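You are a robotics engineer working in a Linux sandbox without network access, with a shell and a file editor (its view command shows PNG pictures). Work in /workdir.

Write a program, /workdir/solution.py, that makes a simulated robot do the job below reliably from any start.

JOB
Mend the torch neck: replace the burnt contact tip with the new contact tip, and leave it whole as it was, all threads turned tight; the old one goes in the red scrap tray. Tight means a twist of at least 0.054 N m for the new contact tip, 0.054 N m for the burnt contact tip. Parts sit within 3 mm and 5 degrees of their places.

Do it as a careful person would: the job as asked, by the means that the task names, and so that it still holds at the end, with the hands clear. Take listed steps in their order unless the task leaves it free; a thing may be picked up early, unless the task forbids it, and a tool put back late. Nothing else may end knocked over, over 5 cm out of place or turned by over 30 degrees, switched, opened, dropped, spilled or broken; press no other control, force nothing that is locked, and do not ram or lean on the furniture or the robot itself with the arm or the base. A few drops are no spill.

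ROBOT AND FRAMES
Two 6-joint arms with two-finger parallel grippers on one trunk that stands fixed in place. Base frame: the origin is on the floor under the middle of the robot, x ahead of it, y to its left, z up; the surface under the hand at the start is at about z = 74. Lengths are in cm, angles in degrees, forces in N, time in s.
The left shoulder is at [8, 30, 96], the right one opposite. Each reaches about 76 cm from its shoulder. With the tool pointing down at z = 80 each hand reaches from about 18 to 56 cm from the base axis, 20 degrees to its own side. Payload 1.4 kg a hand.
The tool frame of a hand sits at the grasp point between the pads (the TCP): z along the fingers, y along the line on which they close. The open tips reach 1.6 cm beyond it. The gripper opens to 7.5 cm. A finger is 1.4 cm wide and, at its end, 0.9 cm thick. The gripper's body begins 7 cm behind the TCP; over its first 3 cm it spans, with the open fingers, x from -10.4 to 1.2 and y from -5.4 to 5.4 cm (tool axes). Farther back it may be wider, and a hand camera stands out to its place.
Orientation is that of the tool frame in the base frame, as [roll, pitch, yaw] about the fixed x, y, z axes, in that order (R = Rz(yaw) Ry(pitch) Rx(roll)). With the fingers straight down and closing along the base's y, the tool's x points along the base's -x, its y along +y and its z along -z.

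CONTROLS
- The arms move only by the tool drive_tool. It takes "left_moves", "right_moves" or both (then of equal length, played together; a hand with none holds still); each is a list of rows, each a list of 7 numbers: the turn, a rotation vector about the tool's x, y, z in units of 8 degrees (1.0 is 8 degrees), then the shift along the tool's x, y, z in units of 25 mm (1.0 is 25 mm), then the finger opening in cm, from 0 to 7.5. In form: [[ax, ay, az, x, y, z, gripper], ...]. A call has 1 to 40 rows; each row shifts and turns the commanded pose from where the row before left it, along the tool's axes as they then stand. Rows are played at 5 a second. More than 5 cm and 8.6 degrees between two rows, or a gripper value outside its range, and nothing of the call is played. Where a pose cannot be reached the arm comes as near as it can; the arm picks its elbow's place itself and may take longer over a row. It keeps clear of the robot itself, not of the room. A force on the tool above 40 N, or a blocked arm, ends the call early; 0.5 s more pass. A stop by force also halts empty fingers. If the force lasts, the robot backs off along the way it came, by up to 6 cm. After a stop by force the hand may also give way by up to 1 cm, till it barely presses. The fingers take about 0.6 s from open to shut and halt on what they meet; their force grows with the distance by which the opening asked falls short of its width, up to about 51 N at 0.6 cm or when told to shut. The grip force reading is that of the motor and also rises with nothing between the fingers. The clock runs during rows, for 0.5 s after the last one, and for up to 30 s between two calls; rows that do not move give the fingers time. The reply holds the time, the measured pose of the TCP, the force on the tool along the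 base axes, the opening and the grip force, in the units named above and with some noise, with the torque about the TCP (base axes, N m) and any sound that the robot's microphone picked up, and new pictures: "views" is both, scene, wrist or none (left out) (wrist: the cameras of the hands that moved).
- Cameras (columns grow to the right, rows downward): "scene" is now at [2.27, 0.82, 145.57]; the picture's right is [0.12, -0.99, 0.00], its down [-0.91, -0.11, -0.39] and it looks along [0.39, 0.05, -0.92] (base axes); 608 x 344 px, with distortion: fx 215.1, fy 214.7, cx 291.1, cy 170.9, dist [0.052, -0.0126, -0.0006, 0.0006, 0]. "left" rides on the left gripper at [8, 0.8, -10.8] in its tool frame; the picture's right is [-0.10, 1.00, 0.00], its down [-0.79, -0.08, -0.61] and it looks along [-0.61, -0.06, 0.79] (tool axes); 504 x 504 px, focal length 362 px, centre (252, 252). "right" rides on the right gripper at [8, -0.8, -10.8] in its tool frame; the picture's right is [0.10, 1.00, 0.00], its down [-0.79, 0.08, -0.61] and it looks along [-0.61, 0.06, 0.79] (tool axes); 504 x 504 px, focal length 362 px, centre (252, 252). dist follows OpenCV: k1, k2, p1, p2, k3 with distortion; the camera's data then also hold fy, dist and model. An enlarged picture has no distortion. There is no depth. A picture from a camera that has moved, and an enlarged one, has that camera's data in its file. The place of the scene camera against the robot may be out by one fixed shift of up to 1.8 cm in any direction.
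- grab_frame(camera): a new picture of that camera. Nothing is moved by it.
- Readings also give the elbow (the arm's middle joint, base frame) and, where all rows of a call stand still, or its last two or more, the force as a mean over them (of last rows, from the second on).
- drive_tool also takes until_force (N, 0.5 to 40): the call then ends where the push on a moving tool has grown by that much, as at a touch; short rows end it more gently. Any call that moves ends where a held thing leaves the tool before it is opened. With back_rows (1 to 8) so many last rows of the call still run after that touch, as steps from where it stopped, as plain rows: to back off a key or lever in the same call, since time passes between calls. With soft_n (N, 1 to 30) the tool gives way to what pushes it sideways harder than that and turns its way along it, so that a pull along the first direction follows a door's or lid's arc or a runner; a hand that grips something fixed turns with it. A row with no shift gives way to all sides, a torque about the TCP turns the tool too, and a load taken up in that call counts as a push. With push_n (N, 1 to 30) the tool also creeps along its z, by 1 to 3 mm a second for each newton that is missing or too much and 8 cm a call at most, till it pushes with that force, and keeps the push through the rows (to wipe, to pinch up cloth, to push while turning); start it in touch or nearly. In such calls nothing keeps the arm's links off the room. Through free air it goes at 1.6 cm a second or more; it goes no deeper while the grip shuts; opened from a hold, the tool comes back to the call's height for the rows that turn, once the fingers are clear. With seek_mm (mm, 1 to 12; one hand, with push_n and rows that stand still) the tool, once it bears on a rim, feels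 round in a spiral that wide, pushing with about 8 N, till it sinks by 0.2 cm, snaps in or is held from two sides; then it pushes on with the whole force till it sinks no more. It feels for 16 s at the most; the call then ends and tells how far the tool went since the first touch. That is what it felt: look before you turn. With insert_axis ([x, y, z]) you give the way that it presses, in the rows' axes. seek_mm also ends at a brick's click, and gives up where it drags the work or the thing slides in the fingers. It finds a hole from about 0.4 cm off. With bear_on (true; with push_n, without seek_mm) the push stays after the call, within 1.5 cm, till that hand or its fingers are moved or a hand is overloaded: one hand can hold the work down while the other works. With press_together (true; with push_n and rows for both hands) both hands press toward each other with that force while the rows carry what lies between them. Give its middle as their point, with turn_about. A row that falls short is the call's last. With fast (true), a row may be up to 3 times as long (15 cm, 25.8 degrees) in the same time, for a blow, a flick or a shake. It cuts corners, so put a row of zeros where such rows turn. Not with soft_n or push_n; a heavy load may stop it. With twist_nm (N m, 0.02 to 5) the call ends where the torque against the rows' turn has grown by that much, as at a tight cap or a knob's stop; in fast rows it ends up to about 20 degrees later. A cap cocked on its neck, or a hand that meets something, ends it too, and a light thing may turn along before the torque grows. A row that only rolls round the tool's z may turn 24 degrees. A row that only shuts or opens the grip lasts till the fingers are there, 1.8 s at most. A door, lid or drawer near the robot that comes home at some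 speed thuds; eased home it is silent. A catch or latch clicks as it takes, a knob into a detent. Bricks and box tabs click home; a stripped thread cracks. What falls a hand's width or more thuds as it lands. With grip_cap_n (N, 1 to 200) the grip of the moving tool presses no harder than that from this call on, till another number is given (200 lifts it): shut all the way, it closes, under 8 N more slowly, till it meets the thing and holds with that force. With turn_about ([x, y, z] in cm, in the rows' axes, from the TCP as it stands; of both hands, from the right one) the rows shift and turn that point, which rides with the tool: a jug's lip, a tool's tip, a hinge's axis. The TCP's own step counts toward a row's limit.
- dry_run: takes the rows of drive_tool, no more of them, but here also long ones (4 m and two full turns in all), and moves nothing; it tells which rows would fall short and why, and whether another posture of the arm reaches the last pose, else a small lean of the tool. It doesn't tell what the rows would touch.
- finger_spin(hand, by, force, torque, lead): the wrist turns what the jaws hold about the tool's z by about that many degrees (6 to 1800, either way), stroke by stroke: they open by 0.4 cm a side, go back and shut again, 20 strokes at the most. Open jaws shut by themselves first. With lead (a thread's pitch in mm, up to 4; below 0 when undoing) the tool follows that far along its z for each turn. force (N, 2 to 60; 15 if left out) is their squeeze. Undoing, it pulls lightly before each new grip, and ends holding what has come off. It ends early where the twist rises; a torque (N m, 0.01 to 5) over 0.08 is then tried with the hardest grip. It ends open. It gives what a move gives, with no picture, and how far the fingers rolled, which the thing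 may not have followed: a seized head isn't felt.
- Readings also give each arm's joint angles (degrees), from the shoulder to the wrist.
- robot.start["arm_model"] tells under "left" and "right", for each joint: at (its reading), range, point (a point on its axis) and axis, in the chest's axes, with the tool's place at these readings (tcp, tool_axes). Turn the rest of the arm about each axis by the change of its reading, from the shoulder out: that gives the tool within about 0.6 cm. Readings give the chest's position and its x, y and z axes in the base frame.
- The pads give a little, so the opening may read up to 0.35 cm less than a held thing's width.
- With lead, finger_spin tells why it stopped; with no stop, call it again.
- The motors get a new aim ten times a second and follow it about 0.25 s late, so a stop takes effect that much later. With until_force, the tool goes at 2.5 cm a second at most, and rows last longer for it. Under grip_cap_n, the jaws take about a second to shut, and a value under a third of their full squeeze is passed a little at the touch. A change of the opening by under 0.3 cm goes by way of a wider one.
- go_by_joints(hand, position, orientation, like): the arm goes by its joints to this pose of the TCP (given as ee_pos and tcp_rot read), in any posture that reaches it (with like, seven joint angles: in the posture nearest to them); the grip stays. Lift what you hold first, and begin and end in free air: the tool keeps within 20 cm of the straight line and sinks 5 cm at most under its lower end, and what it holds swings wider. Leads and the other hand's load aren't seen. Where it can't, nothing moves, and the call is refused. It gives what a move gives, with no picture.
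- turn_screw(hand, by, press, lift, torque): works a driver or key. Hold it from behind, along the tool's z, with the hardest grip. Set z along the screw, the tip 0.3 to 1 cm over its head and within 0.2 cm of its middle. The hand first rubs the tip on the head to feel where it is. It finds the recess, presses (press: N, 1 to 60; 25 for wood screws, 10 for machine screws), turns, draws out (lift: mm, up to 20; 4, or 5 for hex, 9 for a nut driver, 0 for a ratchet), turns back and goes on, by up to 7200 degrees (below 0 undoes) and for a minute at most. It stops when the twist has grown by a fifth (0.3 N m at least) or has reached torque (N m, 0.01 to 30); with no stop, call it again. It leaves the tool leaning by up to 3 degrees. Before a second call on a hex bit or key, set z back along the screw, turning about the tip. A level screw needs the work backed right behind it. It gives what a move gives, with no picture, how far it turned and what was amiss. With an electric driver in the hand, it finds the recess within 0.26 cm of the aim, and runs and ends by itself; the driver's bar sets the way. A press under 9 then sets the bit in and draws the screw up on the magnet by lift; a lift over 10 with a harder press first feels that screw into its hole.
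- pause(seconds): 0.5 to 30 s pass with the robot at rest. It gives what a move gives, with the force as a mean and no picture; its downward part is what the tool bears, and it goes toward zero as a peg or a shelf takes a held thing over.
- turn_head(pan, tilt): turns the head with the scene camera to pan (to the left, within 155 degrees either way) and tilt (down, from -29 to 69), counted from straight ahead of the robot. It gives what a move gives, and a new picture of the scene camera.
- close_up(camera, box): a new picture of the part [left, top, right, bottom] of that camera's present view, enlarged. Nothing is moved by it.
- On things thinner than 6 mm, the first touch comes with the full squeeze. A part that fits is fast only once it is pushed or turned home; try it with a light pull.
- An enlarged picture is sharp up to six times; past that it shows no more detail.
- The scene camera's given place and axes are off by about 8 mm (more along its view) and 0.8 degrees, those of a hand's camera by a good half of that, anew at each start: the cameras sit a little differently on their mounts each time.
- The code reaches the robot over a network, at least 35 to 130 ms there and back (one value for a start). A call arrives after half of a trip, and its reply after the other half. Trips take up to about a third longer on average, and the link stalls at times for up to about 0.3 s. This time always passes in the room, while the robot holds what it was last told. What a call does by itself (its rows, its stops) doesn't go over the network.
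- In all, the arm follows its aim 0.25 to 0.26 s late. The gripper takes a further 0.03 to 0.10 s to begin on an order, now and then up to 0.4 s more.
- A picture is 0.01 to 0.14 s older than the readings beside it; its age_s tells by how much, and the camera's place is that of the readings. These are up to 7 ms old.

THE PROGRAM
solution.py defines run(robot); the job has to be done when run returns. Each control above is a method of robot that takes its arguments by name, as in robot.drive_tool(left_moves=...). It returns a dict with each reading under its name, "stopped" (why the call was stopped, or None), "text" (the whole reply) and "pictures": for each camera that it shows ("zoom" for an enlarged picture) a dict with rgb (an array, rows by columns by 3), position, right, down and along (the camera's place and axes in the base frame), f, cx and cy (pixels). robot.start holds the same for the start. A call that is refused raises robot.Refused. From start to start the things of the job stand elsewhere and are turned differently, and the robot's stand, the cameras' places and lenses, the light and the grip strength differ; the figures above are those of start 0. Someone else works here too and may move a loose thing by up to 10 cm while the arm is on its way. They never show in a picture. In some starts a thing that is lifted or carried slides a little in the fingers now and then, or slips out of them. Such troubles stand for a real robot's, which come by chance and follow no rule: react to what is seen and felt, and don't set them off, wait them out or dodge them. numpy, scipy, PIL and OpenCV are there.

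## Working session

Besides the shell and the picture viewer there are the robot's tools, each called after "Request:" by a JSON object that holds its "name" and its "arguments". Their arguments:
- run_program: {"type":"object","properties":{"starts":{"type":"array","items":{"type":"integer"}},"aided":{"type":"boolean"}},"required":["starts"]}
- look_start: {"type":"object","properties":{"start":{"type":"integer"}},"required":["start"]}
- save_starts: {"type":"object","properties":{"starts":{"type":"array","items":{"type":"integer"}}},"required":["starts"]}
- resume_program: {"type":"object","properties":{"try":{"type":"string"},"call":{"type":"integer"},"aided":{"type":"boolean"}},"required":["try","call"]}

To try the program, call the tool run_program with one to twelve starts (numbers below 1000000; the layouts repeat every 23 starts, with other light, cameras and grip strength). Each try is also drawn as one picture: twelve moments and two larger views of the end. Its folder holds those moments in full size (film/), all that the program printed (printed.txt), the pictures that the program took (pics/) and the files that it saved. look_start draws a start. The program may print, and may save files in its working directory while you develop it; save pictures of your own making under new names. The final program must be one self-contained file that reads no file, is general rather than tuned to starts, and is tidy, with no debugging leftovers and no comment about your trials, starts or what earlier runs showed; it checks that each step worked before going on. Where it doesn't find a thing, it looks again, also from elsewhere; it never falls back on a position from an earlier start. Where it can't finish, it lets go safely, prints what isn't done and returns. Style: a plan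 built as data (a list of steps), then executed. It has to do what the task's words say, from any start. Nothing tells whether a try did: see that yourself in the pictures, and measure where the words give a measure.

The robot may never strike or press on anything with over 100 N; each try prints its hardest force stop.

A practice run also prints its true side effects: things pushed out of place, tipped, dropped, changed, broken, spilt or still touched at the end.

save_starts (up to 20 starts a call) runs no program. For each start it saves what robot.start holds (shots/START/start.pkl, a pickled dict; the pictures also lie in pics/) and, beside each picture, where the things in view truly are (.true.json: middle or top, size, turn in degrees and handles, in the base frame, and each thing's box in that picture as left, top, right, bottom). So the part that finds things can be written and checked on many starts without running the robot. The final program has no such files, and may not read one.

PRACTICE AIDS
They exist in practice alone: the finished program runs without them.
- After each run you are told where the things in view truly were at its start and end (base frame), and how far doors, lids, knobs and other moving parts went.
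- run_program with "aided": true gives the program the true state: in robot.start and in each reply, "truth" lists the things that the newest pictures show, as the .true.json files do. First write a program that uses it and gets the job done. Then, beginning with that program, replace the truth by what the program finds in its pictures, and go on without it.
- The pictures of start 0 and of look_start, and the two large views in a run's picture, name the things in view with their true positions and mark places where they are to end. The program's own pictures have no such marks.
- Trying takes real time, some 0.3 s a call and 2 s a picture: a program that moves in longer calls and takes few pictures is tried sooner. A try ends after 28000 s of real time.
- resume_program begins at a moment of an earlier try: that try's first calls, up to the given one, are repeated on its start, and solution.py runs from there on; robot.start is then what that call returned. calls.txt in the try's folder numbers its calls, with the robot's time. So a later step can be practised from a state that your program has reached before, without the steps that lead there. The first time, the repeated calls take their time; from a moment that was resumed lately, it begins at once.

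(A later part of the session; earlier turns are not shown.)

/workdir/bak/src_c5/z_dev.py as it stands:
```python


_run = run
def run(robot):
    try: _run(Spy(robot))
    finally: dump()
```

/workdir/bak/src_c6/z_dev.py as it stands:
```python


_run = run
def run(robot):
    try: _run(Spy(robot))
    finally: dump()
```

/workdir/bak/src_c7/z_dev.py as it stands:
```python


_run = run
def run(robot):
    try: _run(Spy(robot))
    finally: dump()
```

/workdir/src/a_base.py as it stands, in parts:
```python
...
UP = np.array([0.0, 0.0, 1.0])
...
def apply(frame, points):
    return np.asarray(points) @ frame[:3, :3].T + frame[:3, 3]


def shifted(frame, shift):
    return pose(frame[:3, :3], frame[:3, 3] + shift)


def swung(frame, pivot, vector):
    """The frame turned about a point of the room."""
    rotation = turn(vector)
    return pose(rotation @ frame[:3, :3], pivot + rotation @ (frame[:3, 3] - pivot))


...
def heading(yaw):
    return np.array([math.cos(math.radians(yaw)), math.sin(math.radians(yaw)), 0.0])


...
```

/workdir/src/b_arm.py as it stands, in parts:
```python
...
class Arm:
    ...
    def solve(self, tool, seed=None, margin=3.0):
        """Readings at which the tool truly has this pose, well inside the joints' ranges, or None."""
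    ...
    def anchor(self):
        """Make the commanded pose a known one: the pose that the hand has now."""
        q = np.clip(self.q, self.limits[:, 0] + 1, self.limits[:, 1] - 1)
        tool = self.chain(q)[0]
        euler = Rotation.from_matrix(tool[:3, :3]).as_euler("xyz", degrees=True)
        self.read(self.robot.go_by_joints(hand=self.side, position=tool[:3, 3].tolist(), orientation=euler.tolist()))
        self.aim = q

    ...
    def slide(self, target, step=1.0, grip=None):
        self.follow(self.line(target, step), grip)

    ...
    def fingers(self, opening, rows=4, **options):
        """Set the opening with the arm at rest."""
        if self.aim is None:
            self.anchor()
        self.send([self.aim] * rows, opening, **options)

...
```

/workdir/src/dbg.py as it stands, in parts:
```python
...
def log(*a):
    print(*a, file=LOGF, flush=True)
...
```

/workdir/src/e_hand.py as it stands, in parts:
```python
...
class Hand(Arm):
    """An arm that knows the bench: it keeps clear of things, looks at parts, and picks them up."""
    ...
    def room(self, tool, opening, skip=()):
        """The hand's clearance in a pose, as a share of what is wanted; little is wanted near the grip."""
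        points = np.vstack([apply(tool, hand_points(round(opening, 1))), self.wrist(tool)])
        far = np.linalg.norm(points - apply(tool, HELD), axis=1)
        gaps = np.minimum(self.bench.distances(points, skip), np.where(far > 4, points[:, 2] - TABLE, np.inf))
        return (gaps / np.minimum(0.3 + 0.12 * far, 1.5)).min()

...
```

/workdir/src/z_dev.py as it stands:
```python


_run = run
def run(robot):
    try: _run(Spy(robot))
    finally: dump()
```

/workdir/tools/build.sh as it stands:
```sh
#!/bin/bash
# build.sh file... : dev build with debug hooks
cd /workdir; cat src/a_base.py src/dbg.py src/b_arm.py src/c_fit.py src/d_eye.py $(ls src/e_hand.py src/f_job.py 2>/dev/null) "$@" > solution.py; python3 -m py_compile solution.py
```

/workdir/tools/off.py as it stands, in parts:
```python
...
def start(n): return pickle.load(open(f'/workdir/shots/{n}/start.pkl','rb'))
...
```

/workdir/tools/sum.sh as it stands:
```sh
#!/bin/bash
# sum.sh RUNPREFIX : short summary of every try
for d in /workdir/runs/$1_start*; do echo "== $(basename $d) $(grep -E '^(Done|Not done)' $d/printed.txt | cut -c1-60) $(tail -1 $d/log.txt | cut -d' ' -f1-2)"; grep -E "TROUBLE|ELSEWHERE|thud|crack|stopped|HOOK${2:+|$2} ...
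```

Request:
{"name": "run_program", "arguments": {"starts": [212,213,214,215,216,217,218,219,220,221,222,223]}}

```text
start 212: the program ran to its end; ended at 871 s after 400 calls; force stops 0; side effects: none; picture: runs/039_start212/film.png
truly, at the start (base frame, cm): new contact tip middle [29.3, -9.8, 76.1], turned 148.0 degrees; gas nozzle middle [44.9, -3.0, 87.9], turned -90.0 degrees; red scrap tray top [34.4, 16.0, 74.4], turned 90.0 degrees; red scrap tray middle [34.4, 16.0, 75.4], turned -90.0 degrees; yellow plug middle [37.0, 50.5, 74.7], turned 0.0 degrees; blue plug middle [44.8, 50.1, 74.7], turned 0.0 degrees; green plug middle [29.2, 49.7, 74.7], turned 0.0 degrees; red plug middle [40.9, 52.7, 74.7], turned 0.0 degrees; black plug middle [33.1, 52.1, 74.7], turned 0.0 degrees; leaflet middle [74.5, -5.0, 87.3], turned -79.0 degrees
truly, at the end (base frame, cm): new contact tip middle [44.9, -3.0, 88.9], turned -169.0 degrees; gas nozzle middle [44.9, -3.0, 87.9], turned -92.0 degrees; burnt contact tip middle [35.3, 17.4, 76.5], turned -127.0 degrees; red scrap tray top [34.4, 16.0, 74.4], turned 90.0 degrees; green plug middle [29.2, 49.7, 74.7], turned 0.0 degrees; black plug middle [33.1, 52.1, 74.7], turned 0.0 degrees; yellow plug middle [37.0, 50.5, 74.7], turned 0.0 degrees; red plug middle [40.9, 52.7, 74.7], turned 0.0 degrees; blue plug middle [44.8, 50.1, 74.7], turned 0.0 degrees; red scrap tray middle [34.4, 16.0, 75.4], turned -90.0 degrees
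Done: the new tip is tight, the nozzle is on, and the burnt tip is in the scrap tray.

start 213: the program ran to its end; ended at 862 s after 409 calls; force stops 0; side effects: none; picture: runs/039_start213/film.png
truly, at the start (base frame, cm): new contact tip middle [49.4, -21.4, 76.1], turned 2.0 degrees; gas nozzle middle [44.9, -13.0, 87.9], turned -90.0 degrees; red scrap tray top [34.4, 6.0, 74.4], turned 90.0 degrees; yellow plug middle [37.0, 40.5, 74.7], turned 0.0 degrees; blue plug middle [44.8, 40.1, 74.7], turned 0.0 degrees; red plug middle [40.9, 42.7, 74.7], turned 0.0 degrees; black plug middle [33.1, 42.1, 74.7], turned 0.0 degrees; green plug middle [29.2, 39.7, 74.7], turned 0.0 degrees; red scrap tray middle [34.4, 6.0, 75.4], turned -90.0 degrees; leaflet middle [74.3, -3.8, 87.3], turned -74.0 degrees
truly, at the end (base frame, cm): new contact tip middle [44.9, -13.0, 88.9], turned 78.0 degrees; gas nozzle middle [44.9, -13.0, 87.9], turned -92.0 degrees; red scrap tray top [34.4, 6.0, 74.4], turned 90.0 degrees; green plug middle [29.2, 39.7, 74.7], turned 0.0 degrees; black plug middle [33.1, 42.1, 74.7], turned 0.0 degrees; yellow plug middle [37.0, 40.5, 74.7], turned 0.0 degrees; red plug middle [40.9, 42.7, 74.7], turned 0.0 degrees; blue plug middle [44.8, 40.1, 74.7], turned 0.0 degrees; red scrap tray middle [34.4, 6.0, 75.4], turned -90.0 degrees
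Done: the new tip is tight, the nozzle is on, and the burnt tip is in the scrap tray.

start 214: the program ran to its end; ended at 868 s after 411 calls; force stops 0; side effects: none; picture: runs/039_start214/film.png
truly, at the start (base frame, cm): gas nozzle middle [39.9, -3.0, 87.9], turned -90.0 degrees; red scrap tray top [29.4, 16.0, 74.4], turned 90.0 degrees; red scrap tray middle [29.4, 16.0, 75.4], turned -90.0 degrees; blue plug middle [39.8, 50.1, 74.7], turned 0.0 degrees; yellow plug middle [32.0, 50.5, 74.7], turned 0.0 degrees; red plug middle [35.9, 52.7, 74.7], turned 0.0 degrees; black plug middle [28.1, 52.1, 74.7], turned 0.0 degrees; green plug middle [24.2, 49.7, 74.7], turned 0.0 degrees; leaflet middle [63.2, -3.0, 87.3], turned -89.0 degrees
truly, at the end (base frame, cm): new contact tip middle [39.9, -3.0, 88.9], turned -15.0 degrees; gas nozzle middle [39.8, -3.0, 87.9], turned -91.0 degrees; burnt contact tip middle [30.1, 16.5, 76.5], turned -9.0 degrees; red scrap tray top [29.4, 16.0, 74.4], turned 90.0 degrees; yellow plug middle [32.0, 50.5, 74.7], turned 0.0 degrees; green plug middle [24.2, 49.7, 74.7], turned 0.0 degrees; black plug middle [28.1, 52.1, 74.7], turned 0.0 degrees; red plug middle [35.9, 52.7, 74.7], turned 0.0 degrees; blue plug middle [39.8, 50.1, 74.7], turned 0.0 degrees; red scrap tray middle [29.4, 16.0, 75.4], turned -90.0 degrees
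Done: the new tip is tight, the nozzle is on, and the burnt tip is in the scrap tray.

start 215: the program ran to its end; ended at 931 s after 451 calls; force stops 0; side effects: none; picture: runs/039_start215/film.png
truly, at the start (base frame, cm): new contact tip middle [38.5, -1.2, 76.1], turned 35.0 degrees; gas nozzle middle [39.9, 2.0, 87.9], turned -90.0 degrees; red scrap tray top [29.4, 21.0, 74.4], turned 90.0 degrees; red scrap tray middle [29.4, 21.0, 75.4], turned -90.0 degrees; blue plug middle [39.8, 55.1, 74.7], turned 0.0 degrees; leaflet middle [67.0, 3.0, 87.3], turned -71.0 degrees
truly, at the end (base frame, cm): new contact tip middle [39.9, 2.0, 88.9], turned 72.0 degrees; gas nozzle middle [39.9, 2.0, 87.9], turned -90.0 degrees; burnt contact tip middle [31.2, 20.2, 75.0], turned 70.0 degrees; red scrap tray top [29.4, 21.0, 74.4], turned 90.0 degrees; green plug middle [24.2, 54.7, 74.7], turned 0.0 degrees; yellow plug middle [32.0, 55.5, 74.7], turned 0.0 degrees; black plug middle [28.1, 57.1, 74.7], turned 0.0 degrees; blue plug middle [39.8, 55.1, 74.7], turned 0.0 degrees; red plug middle [35.9, 57.7, 74.7], turned 0.0 degrees; red scrap tray middle [29.4, 21.0, 75.4], turned -90.0 degrees
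Done: the new tip is tight, the nozzle is on, and the burnt tip is in the scrap tray.

start 216: the program ran to its end; ended at 842 s after 398 calls; force stops 0; side effects: none; picture: runs/039_start216/film.png
truly, at the start (base frame, cm): new contact tip middle [43.5, -4.9, 76.1], turned 59.0 degrees; gas nozzle middle [44.9, -3.0, 87.9], turned -90.0 degrees; red scrap tray top [34.4, 16.0, 74.4], turned 90.0 degrees; red scrap tray middle [34.4, 16.0, 75.4], turned -90.0 degrees; yellow plug middle [37.0, 50.5, 74.7], turned 0.0 degrees; blue plug middle [44.8, 50.1, 74.7], turned 0.0 degrees; green plug middle [29.2, 49.7, 74.7], turned 0.0 degrees; red plug middle [40.9, 52.7, 74.7], turned 0.0 degrees; black plug middle [33.1, 52.1, 74.7], turned 0.0 degrees; leaflet middle [73.2, -12.7, 87.3], turned -96.0 degrees
truly, at the end (base frame, cm): new contact tip middle [44.9, -3.0, 88.9], turned 92.0 degrees; gas nozzle middle [44.9, -3.0, 87.9], turned -98.0 degrees; burnt contact tip middle [35.0, 17.5, 76.5], turned -113.0 degrees; red scrap tray top [34.4, 16.0, 74.4], turned 90.0 degrees; green plug middle [29.2, 49.7, 74.7], turned 0.0 degrees; black plug middle [33.1, 52.1, 74.7], turned 0.0 degrees; yellow plug middle [37.0, 50.5, 74.7], turned 0.0 degrees; red plug middle [40.9, 52.7, 74.7], turned 0.0 degrees; blue plug middle [44.8, 50.1, 74.7], turned 0.0 degrees; red scrap tray middle [34.4, 16.0, 75.4], turned -90.0 degrees
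Done: the new tip is tight, the nozzle is on, and the burnt tip is in the scrap tray.

start 217: the program ran to its end; ended at 988 s after 457 calls; force stops 0; side effects: none; picture: runs/039_start217/film.png
truly, at the start (base frame, cm): new contact tip middle [40.4, -13.8, 76.1], turned -81.0 degrees; gas nozzle middle [43.8, -12.7, 87.9], turned -135.0 degrees; red scrap tray top [49.8, 8.2, 74.4], turned 45.0 degrees; leaflet middle [61.4, -24.8, 87.3], turned -119.0 degrees; red scrap tray middle [49.8, 8.2, 75.4], turned -135.0 degrees; green plug middle [69.9, 35.6, 74.7], turned -45.0 degrees; black plug middle [74.4, 34.6, 74.7], turned -45.0 degrees; yellow plug middle [76.0, 30.7, 74.7], turned -45.0 degrees; red plug middle [80.3, 29.5, 74.7], turned -45.0 degrees; blue plug middle [81.2, 24.9, 74.7], turned -45.0 degrees
truly, at the end (base frame, cm): new contact tip middle [43.8, -12.7, 88.9], turned -36.0 degrees; gas nozzle middle [43.7, -12.7, 87.9], turned -136.0 degrees; burnt contact tip middle [49.3, 7.8, 75.0], turned -49.0 degrees; red scrap tray top [49.8, 8.2, 74.4], turned 45.0 degrees; leaflet middle [61.4, -24.8, 87.3], turned -119.0 degrees; red scrap tray middle [49.8, 8.2, 75.4], turned -135.0 degrees
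Trouble: a place is out of the left arm's reach
Done: the new tip is tight, the nozzle is on, and the burnt tip is in the scrap tray.

start 218: the program ran to its end; ended at 853 s after 390 calls; force stops 0; side effects: none; picture: runs/039_start218/film.png
truly, at the start (base frame, cm): new contact tip middle [29.6, -0.5, 76.1], turned -91.0 degrees; gas nozzle middle [34.9, 7.0, 87.9], turned -90.0 degrees; red scrap tray top [24.4, 26.0, 74.4], turned 90.0 degrees; red scrap tray middle [24.4, 26.0, 75.4], turned -90.0 degrees; leaflet middle [65.6, 14.1, 87.3], turned -92.0 degrees; green plug middle [19.2, 59.7, 74.7], turned 0.0 degrees; black plug middle [23.1, 62.1, 74.7], turned 0.0 degrees
truly, at the end (base frame, cm): new contact tip middle [34.9, 7.0, 88.9], turned -15.0 degrees; gas nozzle middle [34.9, 7.0, 87.9], turned -79.0 degrees; burnt contact tip middle [24.5, 27.5, 75.0], turned -34.0 degrees; red scrap tray top [24.4, 26.0, 74.4], turned 90.0 degrees; red scrap tray middle [24.4, 26.0, 75.4], turned -90.0 degrees; yellow plug middle [27.0, 60.5, 74.7], turned 0.0 degrees; blue plug middle [34.8, 60.1, 74.7], turned 0.0 degrees; green plug middle [19.2, 59.7, 74.7], turned 0.0 degrees; red plug middle [30.9, 62.7, 74.7], turned 0.0 degrees; black plug middle [23.1, 62.1, 74.7], turned 0.0 degrees
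Done: the new tip is tight, the nozzle is on, and the burnt tip is in the scrap tray.

start 219: the program ran to its end; ended at 853 s after 397 calls; force stops 0; side effects: none; picture: runs/039_start219/film.png
truly, at the start (base frame, cm): new contact tip middle [27.2, 3.1, 76.1], turned -80.0 degrees; gas nozzle middle [39.9, -3.0, 87.9], turned -90.0 degrees; red scrap tray top [30.1, -12.9, 74.4], turned -14.0 degrees; red scrap tray middle [30.1, -12.9, 75.4], turned 166.0 degrees; blue plug middle [39.8, 50.1, 74.7], turned 0.0 degrees; yellow plug middle [32.0, 50.5, 74.7], turned 0.0 degrees; red plug middle [35.9, 52.7, 74.7], turned 0.0 degrees; leaflet middle [65.5, -4.0, 87.3], turned -69.0 degrees
truly, at the end (base frame, cm): new contact tip middle [39.9, -3.0, 88.9], turned -37.0 degrees; gas nozzle middle [39.9, -3.0, 87.9], turned -86.0 degrees; burnt contact tip middle [30.3, -13.1, 76.5], turned -38.0 degrees; red scrap tray top [30.1, -12.9, 74.4], turned -14.0 degrees; yellow plug middle [32.0, 50.5, 74.7], turned 0.0 degrees; green plug middle [24.2, 49.7, 74.7], turned 0.0 degrees; black plug middle [28.1, 52.1, 74.7], turned 0.0 degrees; blue plug middle [39.8, 50.1, 74.7], turned 0.0 degrees; red plug middle [35.9, 52.7, 74.7], turned 0.0 degrees; red scrap tray middle [30.1, -12.9, 75.4], turned 166.0 degrees
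Done: the new tip is tight, the nozzle is on, and the burnt tip is in the scrap tray.

start 220: the program ran to its end; ended at 878 s after 409 calls; force stops 0; side effects: none; picture: runs/039_start220/film.png
truly, at the start (base frame, cm): new contact tip middle [34.3, -21.8, 76.1], turned -3.0 degrees; gas nozzle middle [39.9, -8.0, 87.9], turned -90.0 degrees; red scrap tray top [29.4, 11.0, 74.4], turned 90.0 degrees; blue plug middle [39.8, 45.1, 74.7], turned 0.0 degrees; yellow plug middle [32.0, 45.5, 74.7], turned 0.0 degrees; red plug middle [35.9, 47.7, 74.7], turned 0.0 degrees; black plug middle [28.1, 47.1, 74.7], turned 0.0 degrees; green plug middle [24.2, 44.7, 74.7], turned 0.0 degrees; red scrap tray middle [29.4, 11.0, 75.4], turned -90.0 degrees; leaflet middle [73.9, -1.3, 87.3], turned -97.0 degrees
truly, at the end (base frame, cm): new contact tip middle [39.9, -8.0, 88.9], turned 76.0 degrees; gas nozzle middle [39.9, -8.0, 87.9], turned -91.0 degrees; red scrap tray top [29.4, 11.0, 74.4], turned 90.0 degrees; yellow plug middle [32.0, 45.5, 74.7], turned 0.0 degrees; green plug middle [24.2, 44.7, 74.7], turned 0.0 degrees; black plug middle [28.1, 47.1, 74.7], turned 0.0 degrees; red plug middle [35.9, 47.7, 74.7], turned 0.0 degrees; blue plug middle [39.8, 45.1, 74.7], turned 0.0 degrees; red scrap tray middle [29.4, 11.0, 75.4], turned -90.0 degrees
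Done: the new tip is tight, the nozzle is on, and the burnt tip is in the scrap tray.

start 221: the program ran to its end; ended at 914 s after 410 calls; force stops 0; side effects: none; picture: runs/039_start221/film.png
truly, at the start (base frame, cm): new contact tip middle [38.1, -5.4, 76.1], turned -173.0 degrees; gas nozzle middle [39.9, 2.0, 87.9], turned -90.0 degrees; red scrap tray top [30.6, 4.4, 74.4], turned -84.0 degrees; blue plug middle [39.8, 55.1, 74.7], turned 0.0 degrees; red scrap tray middle [30.6, 4.4, 75.4], turned 96.0 degrees; red plug middle [35.9, 57.7, 74.7], turned 0.0 degrees; leaflet middle [65.9, -5.8, 87.3], turned -92.0 degrees
truly, at the end (base frame, cm): new contact tip middle [39.9, 2.0, 88.9], turned -88.0 degrees; gas nozzle middle [39.9, 2.0, 87.9], turned -89.0 degrees; burnt contact tip middle [30.9, 3.1, 76.5], turned -64.0 degrees; red scrap tray top [30.6, 4.4, 74.4], turned -84.0 degrees; green plug middle [24.2, 54.7, 74.7], turned 0.0 degrees; yellow plug middle [32.0, 55.5, 74.7], turned 0.0 degrees; black plug middle [28.1, 57.1, 74.7], turned 0.0 degrees; blue plug middle [39.8, 55.1, 74.7], turned 0.0 degrees; red plug middle [35.9, 57.7, 74.7], turned 0.0 degrees; red scrap tray middle [30.6, 4.4, 75.4], turned 96.0 degrees
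Done: the new tip is tight, the nozzle is on, and the burnt tip is in the scrap tray.

start 222: the program ran to its end; ended at 878 s after 407 calls; force stops 0; side effects: none; picture: runs/039_start222/film.png
truly, at the start (base frame, cm): new contact tip middle [43.5, -17.8, 76.1], turned -87.0 degrees; gas nozzle middle [44.9, -13.0, 87.9], turned -90.0 degrees; red scrap tray top [34.4, 6.0, 74.4], turned 90.0 degrees; yellow plug middle [37.0, 40.5, 74.7], turned 0.0 degrees; blue plug middle [44.8, 40.1, 74.7], turned 0.0 degrees; red plug middle [40.9, 42.7, 74.7], turned 0.0 degrees; black plug middle [33.1, 42.1, 74.7], turned 0.0 degrees; green plug middle [29.2, 39.7, 74.7], turned 0.0 degrees; red scrap tray middle [34.4, 6.0, 75.4], turned -90.0 degrees; leaflet middle [64.1, -1.1, 87.3], turned -94.0 degrees
truly, at the end (base frame, cm): new contact tip middle [44.9, -13.0, 88.9], turned -49.0 degrees; gas nozzle middle [44.9, -13.0, 87.9], turned -28.0 degrees; burnt contact tip middle [34.9, 6.4, 76.5], turned -3.0 degrees; red scrap tray top [34.4, 6.0, 74.4], turned 90.0 degrees; green plug middle [29.2, 39.7, 74.7], turned 0.0 degrees; black plug middle [33.1, 42.1, 74.7], turned 0.0 degrees; yellow plug middle [37.0, 40.5, 74.7], turned 0.0 degrees; red plug middle [40.9, 42.7, 74.7], turned 0.0 degrees; blue plug middle [44.8, 40.1, 74.7], turned 0.0 degrees; red scrap tray middle [34.4, 6.0, 75.4], turned -90.0 degrees
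Done: the new tip is tight, the nozzle is on, and the burnt tip is in the scrap tray.

start 223: the program ran to its end; ended at 858 s after 403 calls; force stops 0; side effects: none; picture: runs/039_start223/film.png
truly, at the start (base frame, cm): new contact tip middle [37.4, -17.4, 76.1], turned -164.0 degrees; gas nozzle middle [36.7, -12.7, 87.9], turned -135.0 degrees; red scrap tray top [42.7, 8.2, 74.4], turned 45.0 degrees; leaflet middle [54.5, -41.0, 87.3], turned -129.0 degrees; red scrap tray middle [42.7, 8.2, 75.4], turned -135.0 degrees; green plug middle [62.9, 35.6, 74.7], turned -45.0 degrees; black plug middle [67.3, 34.6, 74.7], turned -45.0 degrees; yellow plug middle [68.9, 30.7, 74.7], turned -45.0 degrees; red plug middle [73.3, 29.5, 74.7], turned -45.0 degrees; blue plug middle [74.2, 24.9, 74.7], turned -45.0 degrees
truly, at the end (base frame, cm): gas nozzle middle [36.7, -12.7, 87.9], turned -134.0 degrees; burnt contact tip middle [43.5, 9.1, 76.5], turned -167.0 degrees; red scrap tray top [42.7, 8.2, 74.4], turned 45.0 degrees; leaflet middle [54.5, -41.0, 87.3], turned -129.0 degrees; green plug middle [62.9, 35.6, 74.7], turned -45.0 degrees; red scrap tray middle [42.7, 8.2, 75.4], turned -135.0 degrees; black plug middle [67.3, 34.6, 74.7], turned -45.0 degrees
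Done: the new tip is tight, the nozzle is on, and the burnt tip is in the scrap tray.
```

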